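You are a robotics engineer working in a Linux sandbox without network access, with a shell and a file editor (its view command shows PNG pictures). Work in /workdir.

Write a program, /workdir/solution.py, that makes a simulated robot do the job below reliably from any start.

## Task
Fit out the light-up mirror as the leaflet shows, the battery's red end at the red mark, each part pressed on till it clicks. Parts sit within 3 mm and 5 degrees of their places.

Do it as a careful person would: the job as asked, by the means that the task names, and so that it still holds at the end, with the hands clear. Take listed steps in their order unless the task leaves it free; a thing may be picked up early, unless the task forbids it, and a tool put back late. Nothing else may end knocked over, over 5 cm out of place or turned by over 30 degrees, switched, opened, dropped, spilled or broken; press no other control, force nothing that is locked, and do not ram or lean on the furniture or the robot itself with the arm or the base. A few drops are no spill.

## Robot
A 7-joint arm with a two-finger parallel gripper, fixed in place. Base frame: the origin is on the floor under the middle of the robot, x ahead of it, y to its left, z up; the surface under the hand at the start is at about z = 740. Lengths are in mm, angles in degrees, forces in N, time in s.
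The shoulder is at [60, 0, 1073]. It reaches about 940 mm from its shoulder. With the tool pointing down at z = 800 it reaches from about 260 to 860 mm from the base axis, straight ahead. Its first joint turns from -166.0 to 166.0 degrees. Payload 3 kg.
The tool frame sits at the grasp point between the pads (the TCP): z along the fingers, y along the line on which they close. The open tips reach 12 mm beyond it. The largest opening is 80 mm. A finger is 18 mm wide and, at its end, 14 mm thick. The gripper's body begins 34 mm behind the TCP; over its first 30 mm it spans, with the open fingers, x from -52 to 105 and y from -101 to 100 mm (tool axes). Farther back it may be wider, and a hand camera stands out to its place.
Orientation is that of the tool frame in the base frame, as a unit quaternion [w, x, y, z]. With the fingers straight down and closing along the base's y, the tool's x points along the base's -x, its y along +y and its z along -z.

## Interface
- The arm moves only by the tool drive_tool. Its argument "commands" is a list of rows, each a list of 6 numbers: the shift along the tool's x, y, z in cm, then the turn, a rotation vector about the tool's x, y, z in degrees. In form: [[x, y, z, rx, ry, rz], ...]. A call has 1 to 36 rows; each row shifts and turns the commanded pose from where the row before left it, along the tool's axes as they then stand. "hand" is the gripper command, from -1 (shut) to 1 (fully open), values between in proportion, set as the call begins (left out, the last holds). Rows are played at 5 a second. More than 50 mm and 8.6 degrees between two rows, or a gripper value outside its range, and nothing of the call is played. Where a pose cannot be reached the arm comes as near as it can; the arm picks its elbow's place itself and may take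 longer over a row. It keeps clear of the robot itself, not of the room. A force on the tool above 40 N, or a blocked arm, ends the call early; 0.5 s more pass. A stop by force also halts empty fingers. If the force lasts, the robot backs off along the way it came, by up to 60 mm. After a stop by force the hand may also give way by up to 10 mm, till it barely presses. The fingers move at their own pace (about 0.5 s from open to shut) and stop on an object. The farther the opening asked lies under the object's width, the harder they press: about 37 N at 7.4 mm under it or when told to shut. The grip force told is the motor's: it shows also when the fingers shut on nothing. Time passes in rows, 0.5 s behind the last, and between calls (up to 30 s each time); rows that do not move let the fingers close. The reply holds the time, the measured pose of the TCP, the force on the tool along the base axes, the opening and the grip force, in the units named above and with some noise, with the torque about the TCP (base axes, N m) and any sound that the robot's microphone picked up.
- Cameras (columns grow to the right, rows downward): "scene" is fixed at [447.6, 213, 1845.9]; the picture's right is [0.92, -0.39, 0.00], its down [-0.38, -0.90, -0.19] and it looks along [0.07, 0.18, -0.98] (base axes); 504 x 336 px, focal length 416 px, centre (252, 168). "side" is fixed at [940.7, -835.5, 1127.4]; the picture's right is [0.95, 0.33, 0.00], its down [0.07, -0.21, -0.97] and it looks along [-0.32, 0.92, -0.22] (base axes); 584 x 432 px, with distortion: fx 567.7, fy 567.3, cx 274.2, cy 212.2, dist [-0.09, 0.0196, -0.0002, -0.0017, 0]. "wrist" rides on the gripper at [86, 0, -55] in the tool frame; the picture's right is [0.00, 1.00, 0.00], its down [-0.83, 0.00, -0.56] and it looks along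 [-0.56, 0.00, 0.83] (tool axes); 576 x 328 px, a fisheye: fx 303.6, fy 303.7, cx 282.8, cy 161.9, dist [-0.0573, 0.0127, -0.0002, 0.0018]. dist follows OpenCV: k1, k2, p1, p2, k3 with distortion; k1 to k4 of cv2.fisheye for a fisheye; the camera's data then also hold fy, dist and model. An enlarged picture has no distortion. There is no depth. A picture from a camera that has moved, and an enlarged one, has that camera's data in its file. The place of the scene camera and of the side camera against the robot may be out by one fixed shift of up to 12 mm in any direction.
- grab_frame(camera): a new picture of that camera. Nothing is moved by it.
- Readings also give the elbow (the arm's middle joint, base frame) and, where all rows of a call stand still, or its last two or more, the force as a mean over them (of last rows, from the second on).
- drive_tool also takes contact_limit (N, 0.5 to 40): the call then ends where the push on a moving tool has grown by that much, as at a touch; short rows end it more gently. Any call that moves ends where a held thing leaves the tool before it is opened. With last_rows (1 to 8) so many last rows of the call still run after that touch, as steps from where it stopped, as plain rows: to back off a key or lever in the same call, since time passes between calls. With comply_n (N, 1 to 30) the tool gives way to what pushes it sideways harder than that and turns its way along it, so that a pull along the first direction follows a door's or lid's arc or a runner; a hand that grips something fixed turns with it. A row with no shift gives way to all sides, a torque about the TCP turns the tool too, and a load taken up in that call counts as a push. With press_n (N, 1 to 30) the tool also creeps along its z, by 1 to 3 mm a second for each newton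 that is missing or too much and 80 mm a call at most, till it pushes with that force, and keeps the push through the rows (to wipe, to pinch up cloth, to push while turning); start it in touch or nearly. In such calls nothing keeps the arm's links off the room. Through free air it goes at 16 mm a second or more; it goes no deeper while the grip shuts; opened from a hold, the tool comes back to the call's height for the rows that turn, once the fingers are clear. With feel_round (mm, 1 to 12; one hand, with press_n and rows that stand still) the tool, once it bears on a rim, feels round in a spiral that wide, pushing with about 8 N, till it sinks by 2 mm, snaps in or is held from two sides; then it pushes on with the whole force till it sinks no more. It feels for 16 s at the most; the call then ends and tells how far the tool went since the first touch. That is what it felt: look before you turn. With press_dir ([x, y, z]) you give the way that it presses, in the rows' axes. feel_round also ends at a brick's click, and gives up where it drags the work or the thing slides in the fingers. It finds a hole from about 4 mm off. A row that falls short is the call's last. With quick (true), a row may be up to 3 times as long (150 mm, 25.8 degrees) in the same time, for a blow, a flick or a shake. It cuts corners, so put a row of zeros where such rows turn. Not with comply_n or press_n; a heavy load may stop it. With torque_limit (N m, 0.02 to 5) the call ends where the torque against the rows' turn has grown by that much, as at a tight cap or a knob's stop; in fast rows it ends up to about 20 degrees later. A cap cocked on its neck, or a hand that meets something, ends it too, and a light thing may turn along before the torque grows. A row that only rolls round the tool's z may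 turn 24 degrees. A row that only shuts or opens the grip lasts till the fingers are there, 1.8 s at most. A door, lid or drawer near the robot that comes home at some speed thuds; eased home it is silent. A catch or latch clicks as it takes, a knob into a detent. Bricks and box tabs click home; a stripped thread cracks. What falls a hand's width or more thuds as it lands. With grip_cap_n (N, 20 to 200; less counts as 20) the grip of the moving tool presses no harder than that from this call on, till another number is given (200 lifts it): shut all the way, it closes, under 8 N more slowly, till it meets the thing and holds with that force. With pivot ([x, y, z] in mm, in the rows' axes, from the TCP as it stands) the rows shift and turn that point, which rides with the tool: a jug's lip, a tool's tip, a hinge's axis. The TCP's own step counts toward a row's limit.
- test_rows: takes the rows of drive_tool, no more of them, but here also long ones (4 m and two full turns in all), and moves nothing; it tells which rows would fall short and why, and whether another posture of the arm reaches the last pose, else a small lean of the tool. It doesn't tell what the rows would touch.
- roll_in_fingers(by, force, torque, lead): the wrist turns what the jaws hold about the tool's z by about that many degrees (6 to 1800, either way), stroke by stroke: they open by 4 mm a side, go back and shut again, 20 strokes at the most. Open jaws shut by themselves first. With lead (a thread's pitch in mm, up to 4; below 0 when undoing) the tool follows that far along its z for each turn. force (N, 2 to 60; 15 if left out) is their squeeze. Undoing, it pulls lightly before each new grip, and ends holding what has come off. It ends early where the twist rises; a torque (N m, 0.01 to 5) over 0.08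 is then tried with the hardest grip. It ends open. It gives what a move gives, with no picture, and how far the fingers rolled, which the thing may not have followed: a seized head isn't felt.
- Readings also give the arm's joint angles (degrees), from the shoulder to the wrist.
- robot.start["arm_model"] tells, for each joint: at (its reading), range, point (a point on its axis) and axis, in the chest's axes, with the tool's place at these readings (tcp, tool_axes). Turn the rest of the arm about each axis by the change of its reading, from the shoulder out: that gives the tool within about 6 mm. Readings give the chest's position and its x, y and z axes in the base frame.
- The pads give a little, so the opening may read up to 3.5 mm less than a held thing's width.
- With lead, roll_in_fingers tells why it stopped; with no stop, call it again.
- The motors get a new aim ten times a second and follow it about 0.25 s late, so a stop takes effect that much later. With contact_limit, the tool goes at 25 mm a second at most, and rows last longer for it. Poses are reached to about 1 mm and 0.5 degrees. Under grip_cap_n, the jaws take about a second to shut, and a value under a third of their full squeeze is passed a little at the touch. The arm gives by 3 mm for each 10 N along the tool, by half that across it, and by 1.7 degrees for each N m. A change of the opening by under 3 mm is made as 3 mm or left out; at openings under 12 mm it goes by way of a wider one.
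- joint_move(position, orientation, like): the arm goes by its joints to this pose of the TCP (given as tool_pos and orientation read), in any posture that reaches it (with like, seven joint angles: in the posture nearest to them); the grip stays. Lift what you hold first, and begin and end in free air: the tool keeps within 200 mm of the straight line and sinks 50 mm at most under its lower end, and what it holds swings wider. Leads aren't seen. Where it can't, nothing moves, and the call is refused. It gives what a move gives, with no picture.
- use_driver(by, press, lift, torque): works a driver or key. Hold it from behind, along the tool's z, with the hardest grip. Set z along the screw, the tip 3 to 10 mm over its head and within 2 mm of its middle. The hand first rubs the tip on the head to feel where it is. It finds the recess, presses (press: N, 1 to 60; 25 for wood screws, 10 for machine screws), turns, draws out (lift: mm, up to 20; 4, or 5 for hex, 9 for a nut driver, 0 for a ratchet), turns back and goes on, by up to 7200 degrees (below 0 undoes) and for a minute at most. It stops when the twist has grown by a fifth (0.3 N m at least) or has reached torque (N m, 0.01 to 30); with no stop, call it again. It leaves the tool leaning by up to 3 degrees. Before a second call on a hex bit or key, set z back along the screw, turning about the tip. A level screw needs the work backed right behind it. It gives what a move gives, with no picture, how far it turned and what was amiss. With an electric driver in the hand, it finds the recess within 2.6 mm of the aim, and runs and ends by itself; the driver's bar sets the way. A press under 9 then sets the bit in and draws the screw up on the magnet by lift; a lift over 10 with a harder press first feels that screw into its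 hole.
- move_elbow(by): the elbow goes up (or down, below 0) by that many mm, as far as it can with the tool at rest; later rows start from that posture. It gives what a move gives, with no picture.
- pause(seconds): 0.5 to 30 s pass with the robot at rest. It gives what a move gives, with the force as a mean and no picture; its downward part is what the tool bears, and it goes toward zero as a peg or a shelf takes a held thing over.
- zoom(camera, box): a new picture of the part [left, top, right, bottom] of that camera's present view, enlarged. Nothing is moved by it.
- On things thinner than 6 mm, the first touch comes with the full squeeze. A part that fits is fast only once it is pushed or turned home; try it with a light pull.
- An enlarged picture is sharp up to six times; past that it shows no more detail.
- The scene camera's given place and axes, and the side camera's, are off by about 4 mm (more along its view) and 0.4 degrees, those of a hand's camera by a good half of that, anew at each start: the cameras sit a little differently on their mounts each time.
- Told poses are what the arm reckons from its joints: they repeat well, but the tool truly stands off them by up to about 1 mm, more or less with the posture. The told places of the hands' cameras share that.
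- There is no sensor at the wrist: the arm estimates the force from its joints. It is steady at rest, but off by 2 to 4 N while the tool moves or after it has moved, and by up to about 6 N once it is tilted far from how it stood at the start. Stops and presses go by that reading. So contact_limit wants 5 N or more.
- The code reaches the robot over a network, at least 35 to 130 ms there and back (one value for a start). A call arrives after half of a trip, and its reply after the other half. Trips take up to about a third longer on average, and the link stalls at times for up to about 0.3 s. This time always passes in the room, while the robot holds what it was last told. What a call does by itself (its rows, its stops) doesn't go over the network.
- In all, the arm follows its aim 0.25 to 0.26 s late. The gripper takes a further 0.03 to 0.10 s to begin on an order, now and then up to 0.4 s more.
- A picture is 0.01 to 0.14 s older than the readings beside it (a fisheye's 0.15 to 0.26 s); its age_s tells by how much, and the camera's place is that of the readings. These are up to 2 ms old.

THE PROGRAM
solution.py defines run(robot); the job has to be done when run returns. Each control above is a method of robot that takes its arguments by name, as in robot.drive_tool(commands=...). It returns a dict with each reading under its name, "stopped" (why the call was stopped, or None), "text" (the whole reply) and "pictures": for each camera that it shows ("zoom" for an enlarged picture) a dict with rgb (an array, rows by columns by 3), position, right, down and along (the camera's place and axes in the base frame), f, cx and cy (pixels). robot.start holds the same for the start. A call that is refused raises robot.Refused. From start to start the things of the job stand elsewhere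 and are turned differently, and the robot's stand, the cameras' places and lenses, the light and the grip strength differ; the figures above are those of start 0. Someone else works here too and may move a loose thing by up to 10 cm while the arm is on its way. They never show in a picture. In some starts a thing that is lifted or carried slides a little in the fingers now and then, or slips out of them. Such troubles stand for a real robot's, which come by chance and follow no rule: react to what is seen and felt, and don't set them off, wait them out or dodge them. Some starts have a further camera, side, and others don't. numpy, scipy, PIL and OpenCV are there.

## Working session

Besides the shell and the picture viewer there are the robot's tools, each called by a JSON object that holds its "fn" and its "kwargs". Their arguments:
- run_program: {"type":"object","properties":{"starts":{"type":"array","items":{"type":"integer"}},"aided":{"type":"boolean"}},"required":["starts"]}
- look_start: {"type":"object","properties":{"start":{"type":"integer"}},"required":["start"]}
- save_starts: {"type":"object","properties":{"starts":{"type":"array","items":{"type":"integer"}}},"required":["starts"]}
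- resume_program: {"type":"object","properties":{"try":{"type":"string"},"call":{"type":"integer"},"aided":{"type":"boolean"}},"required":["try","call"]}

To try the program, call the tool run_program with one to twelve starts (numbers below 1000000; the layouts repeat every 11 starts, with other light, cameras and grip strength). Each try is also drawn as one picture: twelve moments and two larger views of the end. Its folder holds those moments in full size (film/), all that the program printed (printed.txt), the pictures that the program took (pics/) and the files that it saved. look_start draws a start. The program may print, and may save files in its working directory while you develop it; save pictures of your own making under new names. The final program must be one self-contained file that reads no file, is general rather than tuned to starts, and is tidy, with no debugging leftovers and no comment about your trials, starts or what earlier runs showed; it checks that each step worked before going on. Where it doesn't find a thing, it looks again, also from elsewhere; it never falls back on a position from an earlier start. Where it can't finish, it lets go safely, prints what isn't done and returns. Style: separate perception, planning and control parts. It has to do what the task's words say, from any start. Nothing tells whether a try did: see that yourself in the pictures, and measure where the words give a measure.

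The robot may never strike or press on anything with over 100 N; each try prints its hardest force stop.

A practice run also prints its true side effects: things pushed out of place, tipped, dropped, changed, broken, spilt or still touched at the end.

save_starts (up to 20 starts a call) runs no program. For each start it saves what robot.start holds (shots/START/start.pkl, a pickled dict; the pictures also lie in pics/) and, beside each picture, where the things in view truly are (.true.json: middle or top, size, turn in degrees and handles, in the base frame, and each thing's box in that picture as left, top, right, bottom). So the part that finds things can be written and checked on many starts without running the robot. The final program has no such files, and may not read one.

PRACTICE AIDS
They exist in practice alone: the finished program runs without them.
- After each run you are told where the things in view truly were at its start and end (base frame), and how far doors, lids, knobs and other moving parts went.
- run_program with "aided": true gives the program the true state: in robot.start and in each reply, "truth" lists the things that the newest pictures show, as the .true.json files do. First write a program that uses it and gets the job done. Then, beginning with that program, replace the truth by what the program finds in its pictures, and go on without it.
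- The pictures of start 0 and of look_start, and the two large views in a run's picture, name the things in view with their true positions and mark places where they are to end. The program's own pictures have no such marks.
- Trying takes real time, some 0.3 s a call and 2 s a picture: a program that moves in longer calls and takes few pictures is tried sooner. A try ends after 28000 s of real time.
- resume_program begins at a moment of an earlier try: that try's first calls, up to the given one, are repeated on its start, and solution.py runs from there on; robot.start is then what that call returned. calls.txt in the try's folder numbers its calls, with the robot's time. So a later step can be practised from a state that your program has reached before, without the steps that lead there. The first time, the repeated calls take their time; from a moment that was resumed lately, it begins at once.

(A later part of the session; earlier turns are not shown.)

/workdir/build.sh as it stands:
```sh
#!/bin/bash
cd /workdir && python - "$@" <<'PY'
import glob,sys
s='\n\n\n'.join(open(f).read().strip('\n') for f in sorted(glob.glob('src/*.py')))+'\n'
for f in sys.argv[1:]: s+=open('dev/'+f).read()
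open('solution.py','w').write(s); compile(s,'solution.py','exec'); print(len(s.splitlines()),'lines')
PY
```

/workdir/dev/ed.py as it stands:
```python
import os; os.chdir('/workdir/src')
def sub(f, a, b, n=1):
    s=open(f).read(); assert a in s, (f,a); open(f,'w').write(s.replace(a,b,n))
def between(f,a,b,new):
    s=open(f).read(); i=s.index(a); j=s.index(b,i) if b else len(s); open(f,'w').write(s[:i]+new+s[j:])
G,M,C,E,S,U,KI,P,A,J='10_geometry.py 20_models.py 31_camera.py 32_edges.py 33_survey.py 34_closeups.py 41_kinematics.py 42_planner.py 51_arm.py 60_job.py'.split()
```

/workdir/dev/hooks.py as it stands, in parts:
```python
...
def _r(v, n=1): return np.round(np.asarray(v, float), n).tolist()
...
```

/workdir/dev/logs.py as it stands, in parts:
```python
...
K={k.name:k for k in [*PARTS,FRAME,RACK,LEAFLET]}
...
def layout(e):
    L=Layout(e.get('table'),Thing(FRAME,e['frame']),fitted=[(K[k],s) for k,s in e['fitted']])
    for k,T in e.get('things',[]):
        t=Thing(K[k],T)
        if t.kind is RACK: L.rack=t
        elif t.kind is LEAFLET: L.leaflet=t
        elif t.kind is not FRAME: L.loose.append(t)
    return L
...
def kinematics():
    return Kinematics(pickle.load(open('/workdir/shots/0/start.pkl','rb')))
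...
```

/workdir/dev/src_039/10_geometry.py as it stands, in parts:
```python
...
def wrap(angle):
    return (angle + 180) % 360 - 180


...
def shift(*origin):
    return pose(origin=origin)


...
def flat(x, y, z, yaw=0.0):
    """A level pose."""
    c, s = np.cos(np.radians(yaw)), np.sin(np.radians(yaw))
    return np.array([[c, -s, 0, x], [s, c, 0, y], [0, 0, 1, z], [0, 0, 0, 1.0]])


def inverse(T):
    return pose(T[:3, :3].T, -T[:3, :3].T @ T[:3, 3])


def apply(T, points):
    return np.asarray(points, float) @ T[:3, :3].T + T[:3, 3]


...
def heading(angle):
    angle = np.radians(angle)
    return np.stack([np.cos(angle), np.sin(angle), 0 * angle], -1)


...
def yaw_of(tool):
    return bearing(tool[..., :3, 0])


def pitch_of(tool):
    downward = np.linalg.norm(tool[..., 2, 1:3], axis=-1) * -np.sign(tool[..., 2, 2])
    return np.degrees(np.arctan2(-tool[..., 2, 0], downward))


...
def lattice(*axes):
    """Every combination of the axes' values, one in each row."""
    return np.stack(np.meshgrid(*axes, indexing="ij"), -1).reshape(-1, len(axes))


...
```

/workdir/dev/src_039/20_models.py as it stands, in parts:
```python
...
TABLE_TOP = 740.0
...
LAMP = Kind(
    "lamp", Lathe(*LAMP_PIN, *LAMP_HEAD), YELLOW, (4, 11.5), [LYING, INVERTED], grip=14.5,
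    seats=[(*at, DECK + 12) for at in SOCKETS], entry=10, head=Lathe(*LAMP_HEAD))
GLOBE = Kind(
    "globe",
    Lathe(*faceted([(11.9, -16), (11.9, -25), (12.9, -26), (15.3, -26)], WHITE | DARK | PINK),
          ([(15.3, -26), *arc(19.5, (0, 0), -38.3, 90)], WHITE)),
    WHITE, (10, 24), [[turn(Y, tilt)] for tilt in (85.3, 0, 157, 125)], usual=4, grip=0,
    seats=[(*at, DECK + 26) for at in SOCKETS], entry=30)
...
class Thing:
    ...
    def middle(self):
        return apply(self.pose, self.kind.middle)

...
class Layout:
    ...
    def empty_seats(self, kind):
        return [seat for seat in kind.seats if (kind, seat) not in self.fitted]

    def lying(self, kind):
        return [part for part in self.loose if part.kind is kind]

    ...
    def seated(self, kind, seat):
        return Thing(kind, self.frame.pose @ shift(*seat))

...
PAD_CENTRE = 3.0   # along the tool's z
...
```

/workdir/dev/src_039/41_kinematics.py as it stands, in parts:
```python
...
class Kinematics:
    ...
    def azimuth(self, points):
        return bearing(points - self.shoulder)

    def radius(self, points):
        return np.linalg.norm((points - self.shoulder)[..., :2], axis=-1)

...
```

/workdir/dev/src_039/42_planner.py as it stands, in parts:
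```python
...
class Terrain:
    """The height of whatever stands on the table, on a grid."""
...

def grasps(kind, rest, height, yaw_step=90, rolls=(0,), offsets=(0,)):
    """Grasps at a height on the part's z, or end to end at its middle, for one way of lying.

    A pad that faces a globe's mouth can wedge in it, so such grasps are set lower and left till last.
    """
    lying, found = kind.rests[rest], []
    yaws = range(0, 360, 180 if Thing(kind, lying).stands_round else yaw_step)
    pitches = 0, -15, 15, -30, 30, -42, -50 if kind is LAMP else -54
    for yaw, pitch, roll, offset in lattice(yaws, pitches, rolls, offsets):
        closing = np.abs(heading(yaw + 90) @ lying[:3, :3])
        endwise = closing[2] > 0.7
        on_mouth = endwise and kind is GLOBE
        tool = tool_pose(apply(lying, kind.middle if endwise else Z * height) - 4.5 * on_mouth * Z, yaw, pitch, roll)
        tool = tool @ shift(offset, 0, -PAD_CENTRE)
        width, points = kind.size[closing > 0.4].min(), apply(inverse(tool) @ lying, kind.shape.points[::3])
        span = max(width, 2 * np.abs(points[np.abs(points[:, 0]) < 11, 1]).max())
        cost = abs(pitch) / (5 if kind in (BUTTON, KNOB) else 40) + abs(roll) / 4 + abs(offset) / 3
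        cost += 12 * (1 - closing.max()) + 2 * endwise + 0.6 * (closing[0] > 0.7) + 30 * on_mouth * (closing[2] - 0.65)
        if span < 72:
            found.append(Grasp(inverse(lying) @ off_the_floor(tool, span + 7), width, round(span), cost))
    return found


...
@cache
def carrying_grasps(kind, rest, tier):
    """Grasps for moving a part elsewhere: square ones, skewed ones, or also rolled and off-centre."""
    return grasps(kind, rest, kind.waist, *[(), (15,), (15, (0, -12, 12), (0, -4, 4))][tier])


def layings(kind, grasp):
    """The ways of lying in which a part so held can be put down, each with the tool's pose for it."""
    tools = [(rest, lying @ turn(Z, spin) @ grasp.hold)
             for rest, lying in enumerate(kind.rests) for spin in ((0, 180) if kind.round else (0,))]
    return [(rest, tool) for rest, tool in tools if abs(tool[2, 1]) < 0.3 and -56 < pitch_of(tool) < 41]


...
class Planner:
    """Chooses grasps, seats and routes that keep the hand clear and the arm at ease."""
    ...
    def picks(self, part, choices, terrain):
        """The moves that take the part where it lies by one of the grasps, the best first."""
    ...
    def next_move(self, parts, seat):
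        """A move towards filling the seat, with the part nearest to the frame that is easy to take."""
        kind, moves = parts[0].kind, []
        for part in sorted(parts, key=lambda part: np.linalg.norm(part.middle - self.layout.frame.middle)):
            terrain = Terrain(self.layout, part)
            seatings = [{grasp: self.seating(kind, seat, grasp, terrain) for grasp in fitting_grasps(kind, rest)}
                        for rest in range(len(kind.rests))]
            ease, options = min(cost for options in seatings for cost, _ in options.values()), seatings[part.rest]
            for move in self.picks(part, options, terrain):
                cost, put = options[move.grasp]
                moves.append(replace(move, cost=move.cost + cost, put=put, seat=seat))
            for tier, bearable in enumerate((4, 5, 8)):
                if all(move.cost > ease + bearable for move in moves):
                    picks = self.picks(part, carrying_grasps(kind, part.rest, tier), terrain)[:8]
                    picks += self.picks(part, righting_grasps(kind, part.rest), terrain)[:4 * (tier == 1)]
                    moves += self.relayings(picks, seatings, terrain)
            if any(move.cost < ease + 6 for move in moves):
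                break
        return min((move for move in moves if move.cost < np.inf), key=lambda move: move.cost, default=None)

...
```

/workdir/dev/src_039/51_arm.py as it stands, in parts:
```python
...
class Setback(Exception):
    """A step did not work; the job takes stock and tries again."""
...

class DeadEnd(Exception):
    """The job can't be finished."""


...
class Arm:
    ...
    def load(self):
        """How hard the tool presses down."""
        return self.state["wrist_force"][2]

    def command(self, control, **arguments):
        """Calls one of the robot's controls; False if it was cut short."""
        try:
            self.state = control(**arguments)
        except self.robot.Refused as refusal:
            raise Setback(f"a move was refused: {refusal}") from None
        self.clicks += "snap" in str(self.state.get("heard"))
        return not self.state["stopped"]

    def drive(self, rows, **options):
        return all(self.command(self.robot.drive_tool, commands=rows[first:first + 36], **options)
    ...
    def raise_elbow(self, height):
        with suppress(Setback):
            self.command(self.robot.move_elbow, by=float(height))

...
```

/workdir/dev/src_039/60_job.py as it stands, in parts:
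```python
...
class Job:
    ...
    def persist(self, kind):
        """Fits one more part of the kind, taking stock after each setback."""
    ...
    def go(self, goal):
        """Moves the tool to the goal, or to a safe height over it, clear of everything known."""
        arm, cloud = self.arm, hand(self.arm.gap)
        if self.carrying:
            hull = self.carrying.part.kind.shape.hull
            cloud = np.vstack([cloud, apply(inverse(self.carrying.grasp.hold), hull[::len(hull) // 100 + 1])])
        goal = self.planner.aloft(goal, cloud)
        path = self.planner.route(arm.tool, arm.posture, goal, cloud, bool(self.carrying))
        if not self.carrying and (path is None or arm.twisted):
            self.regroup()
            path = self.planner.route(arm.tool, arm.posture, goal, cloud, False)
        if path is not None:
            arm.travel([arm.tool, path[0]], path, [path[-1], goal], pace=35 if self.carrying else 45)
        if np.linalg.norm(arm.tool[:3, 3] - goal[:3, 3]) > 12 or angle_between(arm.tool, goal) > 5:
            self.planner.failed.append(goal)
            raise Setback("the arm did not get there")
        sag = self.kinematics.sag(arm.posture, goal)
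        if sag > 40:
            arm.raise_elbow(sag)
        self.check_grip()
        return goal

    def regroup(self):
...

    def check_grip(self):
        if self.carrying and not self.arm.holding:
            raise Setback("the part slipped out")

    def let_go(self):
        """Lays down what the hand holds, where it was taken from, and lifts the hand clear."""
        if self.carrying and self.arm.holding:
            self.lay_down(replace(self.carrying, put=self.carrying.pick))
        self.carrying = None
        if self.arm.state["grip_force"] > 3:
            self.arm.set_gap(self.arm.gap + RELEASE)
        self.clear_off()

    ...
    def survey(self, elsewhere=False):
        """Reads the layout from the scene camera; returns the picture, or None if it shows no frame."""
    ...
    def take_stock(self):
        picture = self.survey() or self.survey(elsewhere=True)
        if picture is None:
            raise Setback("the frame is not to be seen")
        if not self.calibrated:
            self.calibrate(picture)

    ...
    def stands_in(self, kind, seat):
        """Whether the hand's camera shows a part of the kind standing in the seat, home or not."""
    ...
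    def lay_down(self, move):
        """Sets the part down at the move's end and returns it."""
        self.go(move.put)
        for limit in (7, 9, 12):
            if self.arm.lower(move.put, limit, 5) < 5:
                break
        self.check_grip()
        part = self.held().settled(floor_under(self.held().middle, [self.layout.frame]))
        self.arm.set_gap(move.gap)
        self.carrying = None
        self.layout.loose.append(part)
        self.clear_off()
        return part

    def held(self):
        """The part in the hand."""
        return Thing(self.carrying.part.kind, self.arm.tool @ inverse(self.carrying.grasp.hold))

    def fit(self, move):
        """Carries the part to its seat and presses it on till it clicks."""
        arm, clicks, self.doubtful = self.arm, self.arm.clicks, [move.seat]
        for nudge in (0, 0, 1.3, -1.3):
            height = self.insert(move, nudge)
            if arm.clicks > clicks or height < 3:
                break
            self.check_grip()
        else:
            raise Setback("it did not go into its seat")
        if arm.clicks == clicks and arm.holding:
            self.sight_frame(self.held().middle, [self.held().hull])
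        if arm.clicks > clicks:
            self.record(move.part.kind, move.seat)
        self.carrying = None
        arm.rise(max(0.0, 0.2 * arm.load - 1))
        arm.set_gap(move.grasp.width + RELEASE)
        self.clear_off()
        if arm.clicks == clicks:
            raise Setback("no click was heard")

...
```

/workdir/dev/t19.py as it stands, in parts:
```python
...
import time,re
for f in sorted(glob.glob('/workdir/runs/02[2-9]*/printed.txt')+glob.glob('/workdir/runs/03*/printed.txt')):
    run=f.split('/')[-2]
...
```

```bash
cd /workdir && python - <<'E'
import json,glob,numpy as np,pickle,collections
R=collections.defaultdict(list)
for d in sorted(glob.glob('shots/*')):
    f=glob.glob(d+'/pics/*scene.true.json')+glob.glob(d+'/*scene.true.json')
    if not f: continue
    t=json.load(open(f[0])); t=t if isinstance(t,list) else t.get('things',t)
    for x in t:
        c=x.get('centre') or x.get('middle')
        if c and 740<c[2]<770 and 'frame' not in x['name']: R[x['name']].append(np.hypot(c[0]-60,c[1]))
rng=np.random.default_rng(0)
for k,v in R.items():
    v=np.array(v); d=rng.uniform(30,100,(4000,1)); a=rng.uniform(0,6.283,(4000,1))
    r=np.hypot(v+d*np.cos(a),d*np.sin(a))
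    print(k,len(v),'max %.0f'%v.max(),[round(float((r>l).mean()),4) for l in (885,895,905,915,935)])
E
grep -c "not where it was seen" runs/0{2[0-5],27,28,29,35,38,39}_*/printed.txt 2>/dev/null | awk -F: '{n++; if($2>0){k++; printf "%s ", $1}} END{print "\n"k"/"n}' | sed 's/runs\///g; s/\/printed.txt//g'
```

```text
plug-in lamp 248 max 853 [0.0173, 0.0111, 0.0062, 0.0032, 0.0007]
frosted globe 217 max 862 [0.0138, 0.009, 0.0055, 0.0031, 0.001]
020_start0 021_start3 022_start16 027_start0 027_start4 027_start9 028_start200 028_start207 035_start103 035_start110 038_start402 038_start404 039_start500 039_start502 
14/72
```

```bash
cd /workdir/dev && python - <<'E'
from ed import *
sub(A,'''        """Calls one of the robot's controls; False if it was cut short."""
        try:
''','''        """Calls one of the robot's controls; False if it was cut short, a setback if the part in the hand was lost."""
        laden = self.holding and "hand" not in arguments
        try:
''')
sub(A,'''        self.clicks += "snap" in str(self.state.get("heard"))
''','''        self.clicks += "snap" in str(self.state.get("heard"))
        if laden and not self.holding:
            raise Setback("the part slipped out")
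''')
sub(J,'''                break
        self.check_grip()
        part = self.held()''','''                break
        part = self.held()''')
sub(J,'''                break
            self.check_grip()
        else:''','''                break
        else:''')
sub(J,'if arm.clicks == clicks and arm.holding:','if arm.clicks == clicks:')
sub(J,'''            arm.raise_elbow(sag)
        self.check_grip()
        return goal''','''            arm.raise_elbow(sag)
        return goal''')
between(J,'    def check_grip(self):','    def let_go','')
sub(A,'''        with suppress(Setback):
            self.command(self.robot.move_elbow, by=float(height))''','''        with suppress(Refusal):
            self.command(self.robot.move_elbow, by=float(height))''')
sub(A,'raise Setback(f"a move was refused: {refusal}") from None','raise Refusal(f"a move was refused: {refusal}") from None')
sub(A,'''class DeadEnd(Exception):''','''class Refusal(Setback):
    """The robot would not make a move."""


class DeadEnd(Exception):''')
sub(J,'with suppress(Setback):','with suppress(Refusal):')

sub(P,'rolls=(0,), offsets=(0,)):','rolls=(0,), offsets=(0,), backs=(0,)):')
sub(P,'for yaw, pitch, roll, offset in lattice(yaws, pitches, rolls, offsets):','for yaw, pitch, roll, offset, back in lattice(yaws, pitches, rolls, offsets, backs):')
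sub(P,'tool = tool @ shift(offset, 0, -PAD_CENTRE)','tool = shift(*-back * heading(yaw)) @ tool @ shift(offset, 0, -PAD_CENTRE)')
sub(P,'+ abs(roll) / 4 + abs(offset) / 3\n','+ abs(roll) / 4 + abs(offset) / 3 + back / 2\n')
between(P,'@cache\ndef carrying_grasps','def layings','''def tip_grasps(kind, rest):
    """Grasps with the very tips on one side of a part, where it tapers little: for one far off or hemmed in."""
    found = []
    for grasp in grasps(kind, rest, kind.waist, 15, backs=range(8, 37, 4)):
        x, y, z = apply(inverse(grasp.hold), kind.shape.points).T
        outer, inner = (y[(np.abs(x) < 9 - rim) & (z < 12 - rim)] for rim in (0, 2))
        if len(inner) and np.ptp(outer) - np.ptp(inner) < 2:
            found.append(replace(grasp, width=min(grasp.width, np.ptp(inner))))
    return found


@cache
def carrying_grasps(kind, rest, tier):
    """Grasps for moving a part elsewhere: square ones, skewed ones, also rolled and off-centre, or by the tips."""
    if tier == 3:
        return tip_grasps(kind, rest)
    return grasps(kind, rest, kind.waist, *[(), (15,), (15, (0, -12, 12), (0, -4, 4))][tier])


''')
sub(P,'enumerate((4, 5, 8))','enumerate((4, 5, 8, 16))')
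E
cd /workdir && grep -n "check_grip" src/*.py dev/hooks.py dev/inject.py; awk 'length>120' src/*.py; cd dev && cat > t21.py <<'E'
from logs import *
kin=kinematics()
g=load('038_start400'); e=[e for e in g if e['tag']=='survey'][-1]
for name in sys.argv[1:]:
  kind=K[name]; t=time.time(); G=carrying_grasps(kind,0,3); print(name,len(G),'%.1fs'%(time.time()-t))
  for yaw in ((0,30,60,90,120,150,180) if name not in('button','knob') else (0,)):
    L=layout(e); L.loose=[]; L.fitted=[]; L.leaflet=None
    P=Planner(kin,L); az=kin.azimuth(L.frame.middle)+28; T=Terrain(L)
    GG=[x for x in G if pitch_of(kind.rests[0]@x.hold)<-35]
    lo,hi=880,944; best=None
    while hi-lo>2:
        m=(lo+hi)/2; at=(kin.shoulder+m*heading(az))[:2]
        part=Thing(kind,flat(*at,TABLE_TOP,az+yaw)@kind.rests[0])
        mv=P.picks(part,GG,T)
        if mv: lo,best=m,mv[0]
        else: hi=m
    print(' ',yaw,lo,best and (round(float(best.cost),1),round(float(pitch_of(best.pick))),round(float(wrap(yaw_of(best.pick)-az))),round(float(best.grasp.width)),best.grasp.span),flush=True)
E
time python t21.py globe lamp battery knob
```

```text
Traceback (most recent call last):
  File "/workdir/dev/t21.py", line 5, in <module>
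    kind=K[name]; t=time.time(); G=carrying_grasps(kind,0,3); print(name,len(G),'%.1fs'%(time.time()-t))
                                   ~~~~~~~~~~~~~~~^^^^^^^^^^
  File "/workdir/src/42_planner.py", line 121, in carrying_grasps
    return tip_grasps(kind, rest)
  File "/workdir/src/42_planner.py", line 109, in tip_grasps
    for grasp in grasps(kind, rest, kind.waist, 15, backs=range(8, 37, 4)):
                 ~~~~~~^^^^^^^^^^^^^^^^^^^^^^^^^^^^^^^^^^^^^^^^^^^^^^^^^^^
  File "/workdir/src/42_planner.py", line 91, in grasps
    span = max(width, 2 * np.abs(points[np.abs(points[:, 0]) < 11, 1]).max())
                          ~~~~~~~~~~~~~~~~~~~~~~~~~~~~~~~~~~~~~~~~~~~~~~~~^^
ValueError: zero-size array to reduction operation maximum which has no identity

real	0m0.609s
user	0m0.678s
sys	0m0.069s
```

```bash
cd /workdir/dev && python - <<'E'
from ed import *
sub(P,'np.abs(points[np.abs(points[:, 0]) < 11, 1]).max())','np.abs(points[np.abs(points[:, 0]) < 11, 1]).max(initial=0))')
E
time python t21.py globe lamp battery knob
```

```text
globe 547 0.3s
  0 922.0 (23.1, -42, -15, 4, 43)
  30 920.0 (25.0, -42, 15, 4, 43)
  60 904.0 (24.8, -42, -15, 40, 48)
  90 910.0 (27.6, -42, 0, 42, 46)
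  120 908.0 (22.1, -42, -15, 34, 42)
  150 910.0 (14.3, -42, 0, 36, 39)
  180 908.0 (12.6, -42, -15, 37, 39)
lamp 290 0.3s
  0 908.0 (15.0, -42, 0, 9, 16)
  30 904.0 (14.9, -42, 0, 15, 24)
  60 898.0 (12.0, -50, -15, 28, 30)
  90 902.0 (14.1, -50, -15, 19, 30)
  120 902.0 (14.8, -42, 0, 16, 30)
  150 906.0 (12.8, -42, -15, 13, 19)
  180 910.0 (13.1, -42, 0, 14, 16)
battery 560 0.3s
  0 926.0 (23.2, -42, 0, 28, 28)
  30 914.0 (18.8, -42, 0, 28, 51)
  60 904.0 (14.0, -42, -15, 54, 59)
  90 910.0 (15.8, -42, 0, 54, 54)
  120 908.0 (23.2, -54, -30, 28, 51)
  150 918.0 (27.5, -54, -30, 28, 28)
  180 926.0 (23.2, -42, 0, 28, 28)
knob 28 0.0s
  0 902.0 (18.5, -42, 0, 23, 24)
real	0m27.848s
user	0m27.764s
sys	0m0.280s
```

```bash
cd /workdir/dev && python - <<'E'
from ed import *
sub(P,'if len(inner) and np.ptp(outer)','if (inner > 3).any() and (inner < -3).any() and np.ptp(outer)')
E
time python t21.py globe lamp; cd /workdir && ./build.sh hooks.py; grep -n grab_frame runs/039_start502/calls.txt | head -4; grep -n "grab_frame" runs/035_start103/calls.txt | head -6; grep -n "survey\|not where" runs/035_start103/printed.txt | head
```

```text
globe 541 0.3s
  0 920.0 (20.8, -42, 0, 31, 39)
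  30 912.0 (20.8, -42, 15, 32, 43)
  60 904.0 (24.8, -42, -15, 40, 48)
  90 910.0 (27.6, -42, 0, 42, 46)
  120 908.0 (22.1, -42, -15, 34, 42)
  150 910.0 (14.3, -42, 0, 36, 39)
  180 908.0 (12.6, -42, -15, 37, 39)
lamp 274 0.3s
  0 908.0 (15.0, -42, 0, 9, 16)
  30 904.0 (14.9, -42, 0, 15, 24)
  60 898.0 (12.0, -50, -15, 28, 30)
  90 902.0 (14.1, -50, -15, 19, 30)
  120 902.0 (14.8, -42, 0, 16, 30)
  150 906.0 (12.8, -42, -15, 13, 19)
  180 910.0 (13.1, -42, 0, 14, 16)
2092 lines
3:3 3.6 s grab_frame
444:444 973.3 s grab_frame
519:519 1136.1 s grab_frame
530:530 1148.9 s grab_frame
3:3 4.7 s grab_frame
541:541 1187.8 s grab_frame
552:552 1197.5 s grab_frame
564:564 1210.8 s grab_frame
630:630 1319.3 s grab_frame
641:641 1328.8 s grab_frame
1:  #0 survey True [8, 8, 1, 1, 1, 1] odd [] [392.5, 386.6, 753.0]
9:  #6 survey True [8, 8, 1, 1, 1, 1] odd [] [396.0, 396.3, 753.0]
183:  #67 survey True [0, 1, 1, 1, 1, 1] odd [] [396.0, 396.3, 753.0]
185:  #68 survey True [0, 1, 1, 1, 1, 1] odd [] [396.0, 396.3, 753.0]
188:  #69 survey True [0, 1, 1, 1, 1, 1] odd [] [396.0, 396.3, 753.0]
195:  #72 survey True [0, 1, 1, 1, 1, 1] odd [] [396.0, 396.3, 753.0]
197:  #73 survey True [0, 1, 1, 1, 1, 1] odd [] [396.0, 396.3, 753.0]
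199:  #74 survey True [0, 1, 1, 1, 1, 1] odd [] [396.0, 396.3, 753.0]
205:  #77 survey True [0, 1, 1, 1, 1, 1] odd [] [396.0, 396.3, 753.0]
207:  #78 survey True [0, 1, 1, 1, 1, 1] odd [] [396.0, 396.3, 753.0]
real	0m17.960s
user	0m18.103s
sys	0m0.056s
```

```bash
cd /workdir && cat > dev/prefill.py <<'E'
_run0 = Job.run
def _prefilled(self):
    self.survey()
    L = self.layout
    L.fitted = [(LAMP, s) for s in LAMP.seats] + [(GLOBE, s) for s in GLOBE.seats]
    self.take_stock()
    empty = [s for s in GLOBE.seats if not self.stands_in(GLOBE, s)] if EMPTY is None else [min(GLOBE.seats, key=lambda s: np.linalg.norm(L.seated(GLOBE, s).middle[:2] - EMPTY))]
    for s in empty: L.fitted.remove((GLOBE, s))
    print('EMPTY', empty, [(_r(p.middle), _r(self.kinematics.radius(p.middle))) for p in L.lying(GLOBE)])
    while L.empty_seats(GLOBE): self.persist(GLOBE)
Job.run = _prefilled
EMPTY = (629, -64)
E
./build.sh hooks.py prefill.py
```

```text
2104 lines
```

{"fn": "resume_program", "kwargs": {"try": "039_start502", "call": 518, "aided": false}}

```text
start 502: the program crashed; ended at 1136 s after 0 calls; force stops 0; side effects: none; picture: runs/043_start502/film.png
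truly, at the start (base frame, mm): mirror frame middle [680.0, 31.0, 759.0], turned 174.0 degrees; plug-in lamp middle [462.0, -214.0, 748.0], turned -96.0 degrees; frosted globe middle [829.0, 278.0, 758.0], turned -114.0 degrees; plug-in lamp middle [601.0, -460.0, 748.0], turned -121.0 degrees; frosted globe middle [781.0, 367.0, 758.0], turned -71.0 degrees; plug-in lamp middle [488.0, -265.0, 748.0], turned 42.0 degrees; frosted globe middle [544.0, 371.0, 758.0], turned 145.0 degrees; plug-in lamp middle [794.0, -360.0, 748.0], turned 4.0 degrees; frosted globe middle [425.0, -13.0, 758.0], turned -35.0 degrees; plug-in lamp middle [511.0, -159.0, 748.0], turned 134.0 degrees; frosted globe middle [459.0, 184.0, 758.0], turned 142.0 degrees; plug-in lamp middle [553.0, -404.0, 748.0], turned -153.0 degrees; frosted globe middle [555.0, 225.0, 758.0], turned -148.0 degrees; plug-in lamp middle [644.0, -146.0, 748.0], turned 173.0 degrees; frosted globe middle [677.0, 312.0, 758.0], turned -6.0 degrees; plug-in lamp middle [711.0, -197.0, 748.0], turned 61.0 degrees
truly, at the end (base frame, mm): mirror frame middle [679.0, 31.0, 759.0], turned 174.0 degrees; plug-in lamp middle [553.0, -56.0, 782.0], turned -53.0 degrees; frosted globe middle [911.0, 278.0, 758.0], turned -63.0 degrees; plug-in lamp middle [629.0, -64.0, 782.0], turned -52.0 degrees; frosted globe middle [561.0, 17.0, 789.0], turned -96.0 degrees; plug-in lamp middle [569.0, 89.0, 782.0], turned -21.0 degrees; frosted globe middle [569.0, 89.0, 789.0], turned -96.0 degrees; plug-in lamp middle [707.0, -73.0, 782.0], turned -20.0 degrees; frosted globe middle [800.0, 63.0, 789.0], turned 23.0 degrees; plug-in lamp middle [783.0, -82.0, 782.0], turned -82.0 degrees; frosted globe middle [707.0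, -73.0, 789.0], turned 173.0 degrees; plug-in lamp middle [561.0, 17.0, 782.0], turned -9.0 degrees; frosted globe middle [792.0, -9.0, 789.0], turned 23.0 degrees; plug-in lamp middle [800.0, 63.0, 782.0], turned 128.0 degrees; frosted globe middle [553.0, -56.0, 789.0], turned -126.0 degrees; plug-in lamp middle [792.0, -9.0, 782.0], turned -68.0 degrees
Traceback (most recent call last):
  File "solution.py", line 2082, in run
    _run(robot)
    ~~~~^^^^^^^
  File "solution.py", line 2015, in run
    job = Job(robot)
  File "solution.py", line 2055, in g
    r = f(self, *a, **k)
  File "solution.py", line 1668, in __init__
    self.eyes = Eyes(robot, self.arm)
                ~~~~^^^^^^^^^^^^^^^^^
  File "solution.py", line 1630, in __init__
    self.scene, self.lens = (Camera(robot.start["pictures"][name]) for name in ("scene", "wrist"))
    ^^^^^^^^^^^^^^^^^^^^^
  File "solution.py", line 1630, in <genexpr>
    self.scene, self.lens = (Camera(robot.start["pictures"][name]) for name in ("scene", "wrist"))
                                    ~~~~~~~~~~~~~~~~~~~~~~~^^^^^^
KeyError: 'scene'
Traceback (most recent call last):
  File "solution.py", line 2082, in run
    _run(robot)
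    ~~~~^^^^^^^
  File "solution.py", line 2015, in run
    job = Job(robot)
  File "solution.py", line 2055, in g
    r = f(self, *a, **k)
  File "solution.py", line 1668, in __init__
    self.eyes = Eyes(robot, self.arm)
                ~~~~^^^^^^^^^^^^^^^^^
  File "solution.py", line 1630, in __init__
    self.scene, self.lens = (Camera(robot.start["pictures"][name]) for name in ("scene", "wrist"))
    ^^^^^^^^^^^^^^^^^^^^^
  File "solution.py", line 1630, in <genexpr>
    self.scene, self.lens = (Camera(robot.start["pictures"][name]) for name in ("scene", "wrist"))
                                    ~~~~~~~~~~~~~~~~~~~~~~~^^^^^^
KeyError: 'scene'

Traceback (most recent call last):
  File "solution.py", line 2087, in run
    print(' ' * 2500 + '\nEND fitted', len(_J['job'].layout.fitted), 'sim %.0f real %.0f cpu %.0f' % (_t(), time.time() - t0, time.process_time() - c0))
                                           ^^^^^^^^^^^^^^^^
AttributeError: 'Job' object has no attribute 'layout'
```

```bash
cd /workdir && python - <<'E'
import pickle
s=pickle.load(open('shots/0/start.pkl','rb'))
import numpy as np
m={k:np.asarray(v).tolist() if not isinstance(v,str) else v for k,v in s['arm_model'].items()}
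open('dev/resume.py','w').write('''
_init0 = Job.__init__
def _init(self, robot):
    pics = {n: robot.grab_frame(camera=n)['pictures'][n] for n in ('scene', 'wrist')}
    robot.start['pictures'] = pics
    robot.start.setdefault('arm_model', %r)
    _init0(self, robot)
Job.__init__ = _init
'''%m)
E
./build.sh hooks.py resume.py prefill.py
```

```text
2112 lines
```

{"fn": "resume_program", "kwargs": {"try": "039_start502", "call": 518, "aided": false}}

```text
start 502: the program ran to its end; ended at 1284 s after 86 calls; force stops 0; side effects: none; picture: runs/044_start502/film.png
truly, at the start (base frame, mm): mirror frame middle [680.0, 31.0, 759.0], turned 174.0 degrees; plug-in lamp middle [462.0, -214.0, 748.0], turned -96.0 degrees; frosted globe middle [829.0, 278.0, 758.0], turned -114.0 degrees; plug-in lamp middle [601.0, -460.0, 748.0], turned -121.0 degrees; frosted globe middle [781.0, 367.0, 758.0], turned -71.0 degrees; plug-in lamp middle [488.0, -265.0, 748.0], turned 42.0 degrees; frosted globe middle [544.0, 371.0, 758.0], turned 145.0 degrees; plug-in lamp middle [794.0, -360.0, 748.0], turned 4.0 degrees; frosted globe middle [425.0, -13.0, 758.0], turned -35.0 degrees; plug-in lamp middle [511.0, -159.0, 748.0], turned 134.0 degrees; frosted globe middle [459.0, 184.0, 758.0], turned 142.0 degrees; plug-in lamp middle [553.0, -404.0, 748.0], turned -153.0 degrees; frosted globe middle [555.0, 225.0, 758.0], turned -148.0 degrees; plug-in lamp middle [644.0, -146.0, 748.0], turned 173.0 degrees; frosted globe middle [677.0, 312.0, 758.0], turned -6.0 degrees; plug-in lamp middle [711.0, -197.0, 748.0], turned 61.0 degrees
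truly, at the end (base frame, mm): mirror frame middle [679.0, 31.0, 759.0], turned 174.0 degrees; frosted globe middle [629.0, -64.0, 789.0], turned 53.0 degrees; plug-in lamp middle [629.0, -64.0, 782.0], turned -52.0 degrees; frosted globe middle [561.0, 17.0, 789.0], turned -96.0 degrees; frosted globe middle [569.0, 89.0, 789.0], turned -96.0 degrees; frosted globe middle [800.0, 63.0, 789.0], turned 23.0 degrees; frosted globe middle [707.0, -73.0, 789.0], turned 173.0 degrees; frosted globe middle [791.0, -9.0, 789.0], turned 23.0 degrees; frosted globe middle [553.0, -56.0, 789.0], turned -126.0 degrees; frosted globe middle [783.0, -82.0, 789.0], turned -157.0 degrees; battery middle [548.0, -297.0, 751.0], turned 82.0 degrees; battery cover middle [446.0, -117.0, 749.0], turned 177.0 degrees; dimmer knob middle [469.0, -350.0, 748.0], turned -121.0 degrees; switch cap middle [701.0, -144.0, 747.0], turned 102.0 degrees
                                                                                                                                                                                                                                                                                                                                                                                                                                                                                                                                                                                                                                                                                                                                                                                                                                                                                                                                                                                                                                                                                                                                                                                                                                                                                                                                                                                                                                                                                                                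                                                                                                                                                                                                                                                                                                                                                                                                                                                                                                                                                                                                                                                                                                                                                                                                                                                                                                                                                                                                                                            
END fitted 16 sim 1284 real 142 cpu 29
```

```bash
cd /workdir && cut -c1-200 runs/044_start502/printed.txt | grep -v '^ *$'; grep -n "pick\|not where\|no way" runs/035_start103/printed.txt | tail -40 | head -12; sed -n 535,542p runs/035_start103/calls.txt; sed -n 165,186p runs/035_start103/printed.txt | cut -c1-150
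```

```text
  #0 survey True [0, 1, 1, 1, 1, 1] odd [] [674.8, 29.8, 753.0]
  #1 survey True [0, 0, 1, 1, 1, 1] odd [] [674.8, 29.8, 753.0]
  #2 marks True
  #3 marks True
  #4 marks True
  #5 marks True
  #6 marks True
  mount [-0.89, 0.24, 3.23] [-0.04, -0.02, 0.06] frame [679.5, 30.4, 753.0] 173.5 misfit 0.27
  scene [7.0, 2.3, -10.2] [0.0, 0.0, -0.1]
  #7 survey True [0, 0, 1, 1, 1, 1] odd [] [679.5, 30.4, 753.0]
EMPTY [(39, 100, 52.0)] []
  #8 survey True [0, 1, 1, 1, 1, 1] odd [] [679.5, 30.4, 753.0]
  #9 examine globe 0 [910.8, 278.1] moved [-0.3, 0.3, 0.0] 0 q1.00
t1198 pick globe [911.0, 278.0] pitch -54 gap 65 cost 14.5 -> [598.0, 357.0]
   gap 37.4 34.7
  ELBOW 45 rose 41 tool [-0.2, -0.2, -0.5] [11.0, 58.0, 48.0, 89.0, -85.0, 98.0, -36.0] [34.0, 47.0, 16.0, 90.0, -63.0, 81.0, -40.0] 
  #10 examine globe 0 [602.5, 351.9] moved [2.4, 2.2, 0.0] 34 q0.97
t1235 pick globe [603.0, 352.0] pitch -54 gap 52 cost 1.9 -> (39, 100, 52.0)
   gap 37.6 35.1
  #11 frame [-0.1, -0.2, 0.3] [0.0, 0.0, -0.0] q0.91
  #12 held [-0.2, -0.2, 0.4] [-0.0, -0.1, -0.0] q0.95
     {'contact_limit': 8} [0.1, 0.3, 34.7] F [0.3, -0.4, -2.3] gap 37.6  
     {'contact_limit': 7} [-0.0, -0.1, 1.4] F [0.3, 0.1, -1.4] gap 37.4  stop
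     {'contact_limit': 31.0} [0.8, -0.0, -1.8] F [2.4, -1.4, -3.6] gap 37.8 snap stop
Not done: 1 x battery.
Not done: 1 x cover.
Not done: 1 x button.
Not done: 1 x knob.
END fitted 16 sim 1284 real 142 cpu 29
89:t552 pick lamp [788.0, 156.0] pitch -0 gap 29 cost 2.6 -> [702.0, 97.0]
92:t581 pick lamp [697.0, 99.0] pitch -50 gap 29 cost 1.4 -> (-39, 100, 38.0)
101:t628 pick globe [305.0, 237.0] pitch -30 gap 52 cost 4.5 -> [650.0, 98.0]
104:t656 pick globe [651.0, 101.0] pitch -54 gap 52 cost 2.0 -> (-116, -46, 52.0)
114:t710 pick globe [485.0, 564.0] pitch 0 gap 52 cost 3.6 -> [702.0, 97.0]
117:t745 pick globe [699.0, 101.0] pitch -54 gap 52 cost 1.8 -> (116, -46, 52.0)
125:t794 pick globe [199.0, 515.0] pitch -15 gap 52 cost 3.5 -> [46.0, 602.0]
128:t820 pick globe [49.0, 600.0] pitch -54 gap 52 cost 1.8 -> (116, 27, 52.0)
136:t865 pick globe [318.0, 635.0] pitch -15 gap 52 cost 4.3 -> [47.0, 602.0]
139:t892 pick globe [49.0, 600.0] pitch -54 gap 52 cost 1.8 -> (-116, 27, 52.0)
147:t937 pick globe [222.0, 604.0] pitch -0 gap 52 cost 2.9 -> [203.0, 602.0]
150:t969 pick globe [200.0, 599.0] pitch -54 gap 52 cost 1.7 -> (39, 100, 52.0)
535 1172.8 s drive_tool
536 1174.4 s drive_tool
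537 1176.0 s drive_tool
538 1177.8 s drive_tool
539 1185.9 s drive_tool
540 1187.7 s drive_tool
541 1187.8 s grab_frame
542 1187.9 s zoom
  #61 held [0.3, 0.0, 0.7] [-0.0, 0.0, -0.0] q0.95
     {'contact_limit': 8} [-0.1, 0.3, 33.9] F [-1.7, 1.2, -1.1] gap 37.4  
     {'contact_limit': 7} [-0.3, 0.1, 0.8] F [-0.2, 0.5, -0.2] gap 37.4  stop
     {'contact_limit': 31.0} [0.3, 0.0, -3.3] F [0.2, -0.4, 2.2] gap 37.4 snap stop
  #62 examine globe 0 [110.7, 678.8] moved [-0.5, 0.3, 0.0] 0 q0.96
t1085 pick globe [111.0, 679.0] pitch -0 gap 52 cost 2.9 -> [53.0, 652.0]
   gap 37.2 37.2
  #63 examine globe 0 [49.6, 650.2] moved [-0.2, 0.1, 0.0] 0 q1.00
t1115 pick globe [50.0, 650.0] pitch -54 gap 52 cost 1.8 -> (-116, 100, 52.0)
   gap 37.6 36.5
  #64 frame [1.2, -0.3, 0.1] [0.0, 0.0, 0.2] q0.96
  #65 held [0.1, -0.2, -0.1] [-0.0, -0.2, -0.0] q0.92
     {'contact_limit': 8} [0.8, -0.2, 33.1] F [0.1, 0.7, -1.5] gap 37.6  
     {'contact_limit': 7} [-0.3, -0.5, 0.9] F [0.1, 0.6, 3.0] gap 37.6  
     {'contact_limit': 31.0} [1.7, -0.5, -5.9] F [1.7, 1.1, 2.5] gap 37.6 snap stop
  #66 examine globe 0 [258.3, 811.5] moved [-0.4, 0.7, 0.0] 0 q1.00
t1160 pick globe [258.0, 811.0] pitch -30 gap 64 cost 5.8 -> [204.0, 603.0]
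globe: the fingers did not close on the part
  #67 survey True [0, 1, 1, 1, 1, 1] odd [] [396.0, 396.3, 753.0]
globe: no way to take it was found
  #68 survey True [0, 1, 1, 1, 1, 1] odd [] [396.0, 396.3, 753.0]
globe: no way to take it was found
```

```bash
cd /workdir && sed -n 526,539p runs/035_start103/calls.txt | tr '\n' ';'; ls -d runs/036* ; cat runs/036*/printed.txt | cut -c1-200 | head -30; cat > solution.py <<'E'
def run(robot):
    print(robot.start['text'][:600])
    r = robot.grab_frame(camera='wrist')
    for t in r.get('truth', []):
        if 'globe' in str(t): print(str(t)[:160])
E
```

```text
526 1152.3 s drive_tool;527 1155.4 s drive_tool;528 1159.5 s drive_tool;529 1159.6 s zoom;530 1162.8 s drive_tool;531 1164.8 s drive_tool;532 1166.2 s drive_tool;533 1167.6 s drive_tool;534 1169.0 s drive_tool;535 1172.8 s drive_tool;536 1174.4 s drive_tool;537 1176.0 s drive_tool;538 1177.8 s drive_tool;539 1185.9 s drive_tool;runs/036_start103
[254.5, 811.7, 761.1] 64.5 time_s: 1172.8
tool_pos: [254.5, 811.7, 761.1]
orientation: [-0.054, 0.946, 0.194, 0.253]
wrist_force: [1.0, 1.4, -1.4]
moment: [-0.1, 0.16, 0.0]
finger_gap: 64.5
grip_force: 0.1
joint angles: [82.5, 76.6, -5.3, 45.9, -29.1, 44.9, -102.6]
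elbow: [109.9, 323.2, 1066.0]
joints allow a turn about the t
before None None []
closed None None []
later None None []
```

```bash
cd /workdir && ls runs/036_start103/pics; cat runs/036_start103/solution.py | head -20; python - <<'E'
import glob,cv2,numpy as np
fs=sorted(glob.glob('/workdir/runs/036_start103/pics/*.png'))
ims=[cv2.resize(cv2.imread(f),(576,340)) for f in fs][:6]
while len(ims)%3: ims.append(ims[0]*0)
cv2.imwrite('/workdir/m1.png',np.vstack([np.hstack(ims[i:i+3]) for i in range(0,len(ims),3)]))
E
```

```text
593_scene.json
593_scene.png
594_wrist.json
594_wrist.png
596_scene.json
596_scene.png
597_wrist.json
597_wrist.png
599_scene.json
599_scene.png
600_wrist.json
600_wrist.png
import numpy as np
def run(robot):
    def show(tag):
        r = robot.grab_frame(camera="scene")
        print(tag, r.get('tool_pos'), r.get('finger_gap'), [t for t in r.get('truth', []) if 'globe' in str(t) and t.get('middle', [0, 0])[1] > 700])
        robot.grab_frame(camera="wrist")
    print(robot.start['tool_pos'], robot.start['finger_gap'], robot.start['text'][:300])
    show('before')
    robot.drive_tool(commands=[[0.0] * 6] * 3, hand=-1.0)
    show('closed')
    robot.pause(seconds=3)
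    show('later')
```

View /workdir/m1.png

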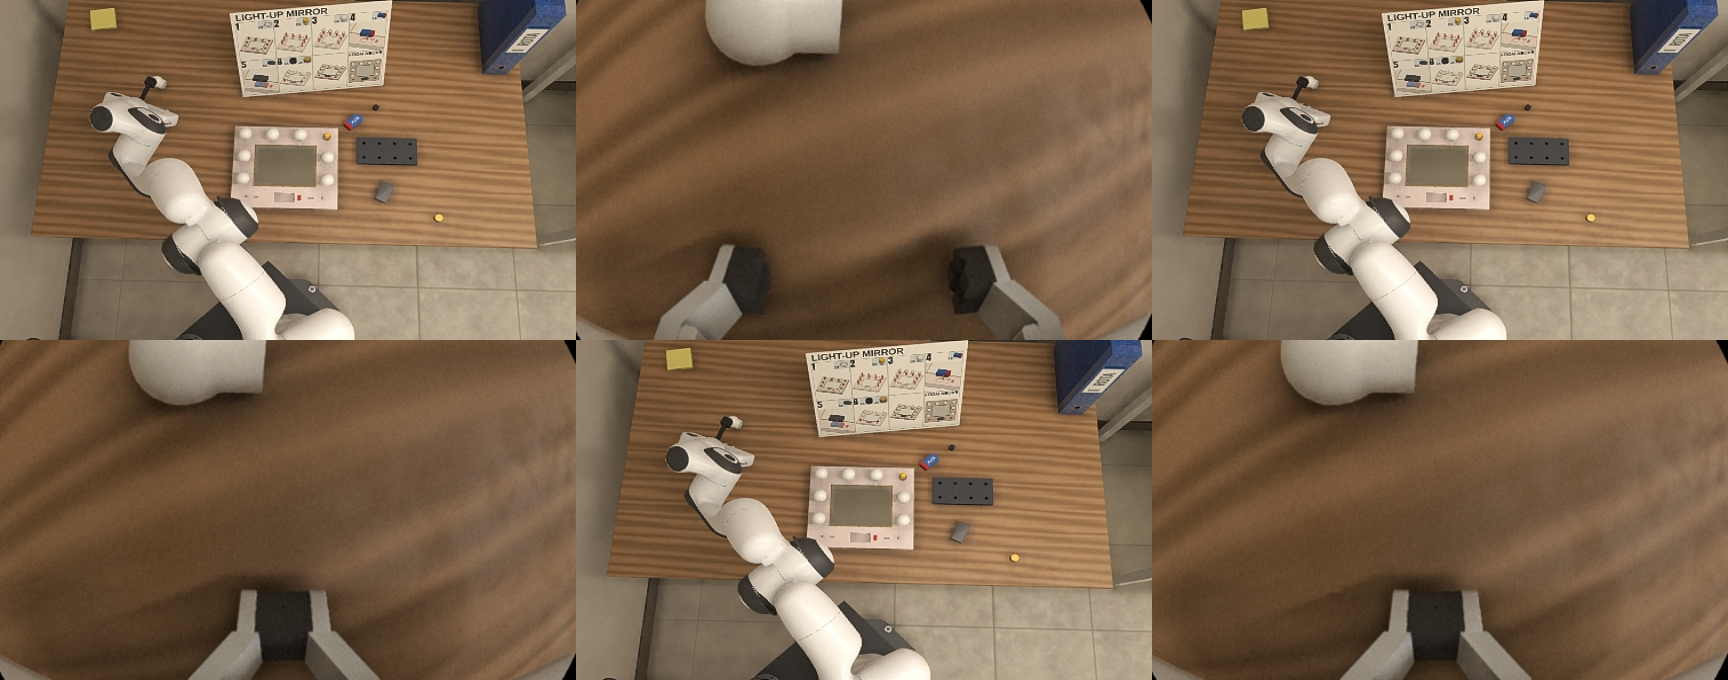

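```bash
cd /workdir && sed -i 's/^EMPTY = .*/EMPTY = (550, 385)/' dev/prefill.py && sed -i 's/while L.empty_seats(GLOBE): self.persist(GLOBE)/for _ in range(2):\n        try: return self.fit_one(GLOBE)\n        except SETBACKS as e: print("SETBACK", e); self.let_go(); self.take_stock()/' dev/prefill.py && ./build.sh hooks.py resume.py prefill.py
```

```text
2114 lines
```

{"fn": "resume_program", "kwargs": {"try": "035_start103", "call": 540, "aided": false}}

```text
start 103: the program ran to its end; ended at 1484 s after 215 calls; force stops 0; side effects: none; picture: runs/045_start103/film.png
truly, at the start (base frame, mm): mirror frame middle [396.0, 396.0, 759.0], turned -45.0 degrees; plug-in lamp middle [625.0, 141.0, 748.0], turned -113.0 degrees; frosted globe middle [485.0, 563.0, 758.0], turned -51.0 degrees; plug-in lamp middle [808.0, 314.0, 748.0], turned 49.0 degrees; frosted globe middle [222.0, 604.0, 758.0], turned -108.0 degrees; plug-in lamp middle [556.0, 523.0, 748.0], turned -126.0 degrees; frosted globe middle [111.0, 678.0, 758.0], turned -126.0 degrees; plug-in lamp middle [536.0, 7.0, 748.0], turned 143.0 degrees; frosted globe middle [258.0, 811.0, 758.0], turned -97.0 degrees; plug-in lamp middle [734.0, 299.0, 748.0], turned 86.0 degrees; frosted globe middle [199.0, 515.0, 758.0], turned -177.0 degrees; plug-in lamp middle [474.0, 182.0, 748.0], turned -132.0 degrees; frosted globe middle [318.0, 634.0, 758.0], turned -57.0 degrees; plug-in lamp middle [788.0, 156.0, 748.0], turned -116.0 degrees; frosted globe middle [305.0, 236.0, 758.0], turned -29.0 degrees; plug-in lamp middle [631.0, 72.0, 748.0], turned -151.0 degrees
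truly, at the end (base frame, mm): mirror frame middle [397.0, 397.0, 759.0], turned -45.0 degrees; plug-in lamp middle [447.0, 282.0, 782.0], turned -2.0 degrees; frosted globe middle [447.0, 282.0, 789.0], turned -75.0 degrees; plug-in lamp middle [550.0, 386.0, 782.0], turned -1.0 degrees; frosted globe middle [495.0, 440.0, 789.0], turned -75.0 degrees; plug-in lamp middle [282.0, 446.0, 782.0], turned 59.0 degrees; frosted globe middle [386.0, 549.0, 789.0], turned -44.0 degrees; plug-in lamp middle [495.0, 440.0, 782.0], turned 46.0 degrees; frosted globe middle [325.0, 872.0, 758.0], turned 20.0 degrees; plug-in lamp middle [334.0, 498.0, 782.0], turned 62.0 degrees; frosted globe middle [498.0, 334.0, 789.0], turned -75.0 degrees; plug-in lamp middle [386.0, 549.0, 782.0], turned 54.0 degrees; frosted globe middle [334.0, 498.0, 789.0], turned -60.0 degrees; plug-in lamp middle [440.0, 495.0, 782.0], turned 47.0 degrees; frosted globe middle [282.0, 446.0, 789.0], turned -60.0 degrees; plug-in lamp middle [498.0, 334.0, 782.0], turned 15.0 degrees
                                                                                                                                                                                                                                                                                                                                                                                                                                                                                                                                                                                                                                                                                                                                                                                                                                                                                                                                                                                                                                                                                                                                                                                                                                                                                                                                                                               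                                                                                                                                                                                                                                                                                                                                                                                                                                                                                                                                                                                                                                                                                                                                                                                                                                                                                                                                                                                                                                                                                                                                                                             
END fitted 15 sim 1484 real 264 cpu 80
```

```bash
cd /workdir && cut -c1-200 runs/045_start103/printed.txt | grep -v '^ *$'
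```

```text
  #0 survey True [0, 1, 1, 1, 1, 1] odd [] [393.5, 387.4, 753.0]
  #1 survey True [0, 0, 1, 1, 1, 1] odd [] [393.5, 387.4, 753.0]
  #2 marks True
  #3 marks True
  #4 marks True
  #5 marks True
  #6 marks True
  mount [-4.04, 0.42, 2.79] [-0.11, 0.1, 0.1] frame [397.2, 397.3, 753.0] -44.94 misfit 0.28
  scene [3.8, 10.0, -0.5] [0.0, 0.0, -0.1]
  #7 survey True [0, 0, 1, 1, 1, 1] odd [] [397.2, 397.3, 753.0]
EMPTY [(116, 100, 52.0)] []
  #8 survey True [0, 1, 1, 1, 1, 1] odd [] [397.2, 397.3, 753.0]
globe: no way to take it was found
  #9 survey True [0, 1, 1, 1, 1, 1] odd [] [397.2, 397.3, 753.0]
globe: no way to take it was found
  SWEEP 1243.1
  #10 frame [0.1, -0.3, 0.5] [0.0, 0.0, 0.0] q0.93
  #11 sits [-3.4, 4.3, 8.7] q0.16
SETBACK none that can be taken is to be seen
  #12 survey True [0, 1, 1, 1, 1, 1] odd [] [397.2, 397.3, 753.0]
globe: no way to take it was found
  #13 survey True [0, 1, 1, 1, 1, 1] odd [] [397.2, 397.3, 753.0]
globe: no way to take it was found
  #14 survey True [0, 1, 1, 1, 1, 1] odd [] [397.2, 397.3, 753.0]
globe: no way to take it was found
  SWEEP 1364.1
  #15 examine globe 0 [456.8, 418.2] moved [1.8, -6.9, 0.0] 4 q0.29
globe: the part is not where it was seen
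  #16 examine globe 0 [328.5, 420.4] moved [3.6, -14.2, 0.0] 80 q0.20
globe: the part is not where it was seen
  #17 frame [0.2, 0.1, -0.0] [0.0, 0.0, 0.0] q0.92
  #18 sits [-0.0, 2.0, 16.6] q0.20
SETBACK none that can be taken is to be seen
  #19 survey True [0, 1, 1, 1, 1, 1] odd [] [397.2, 397.3, 753.0]
Not done: 1 x globe.
Not done: 1 x battery.
Not done: 1 x cover.
Not done: 1 x button.
Not done: 1 x knob.
END fitted 15 sim 1484 real 264 cpu 80
```

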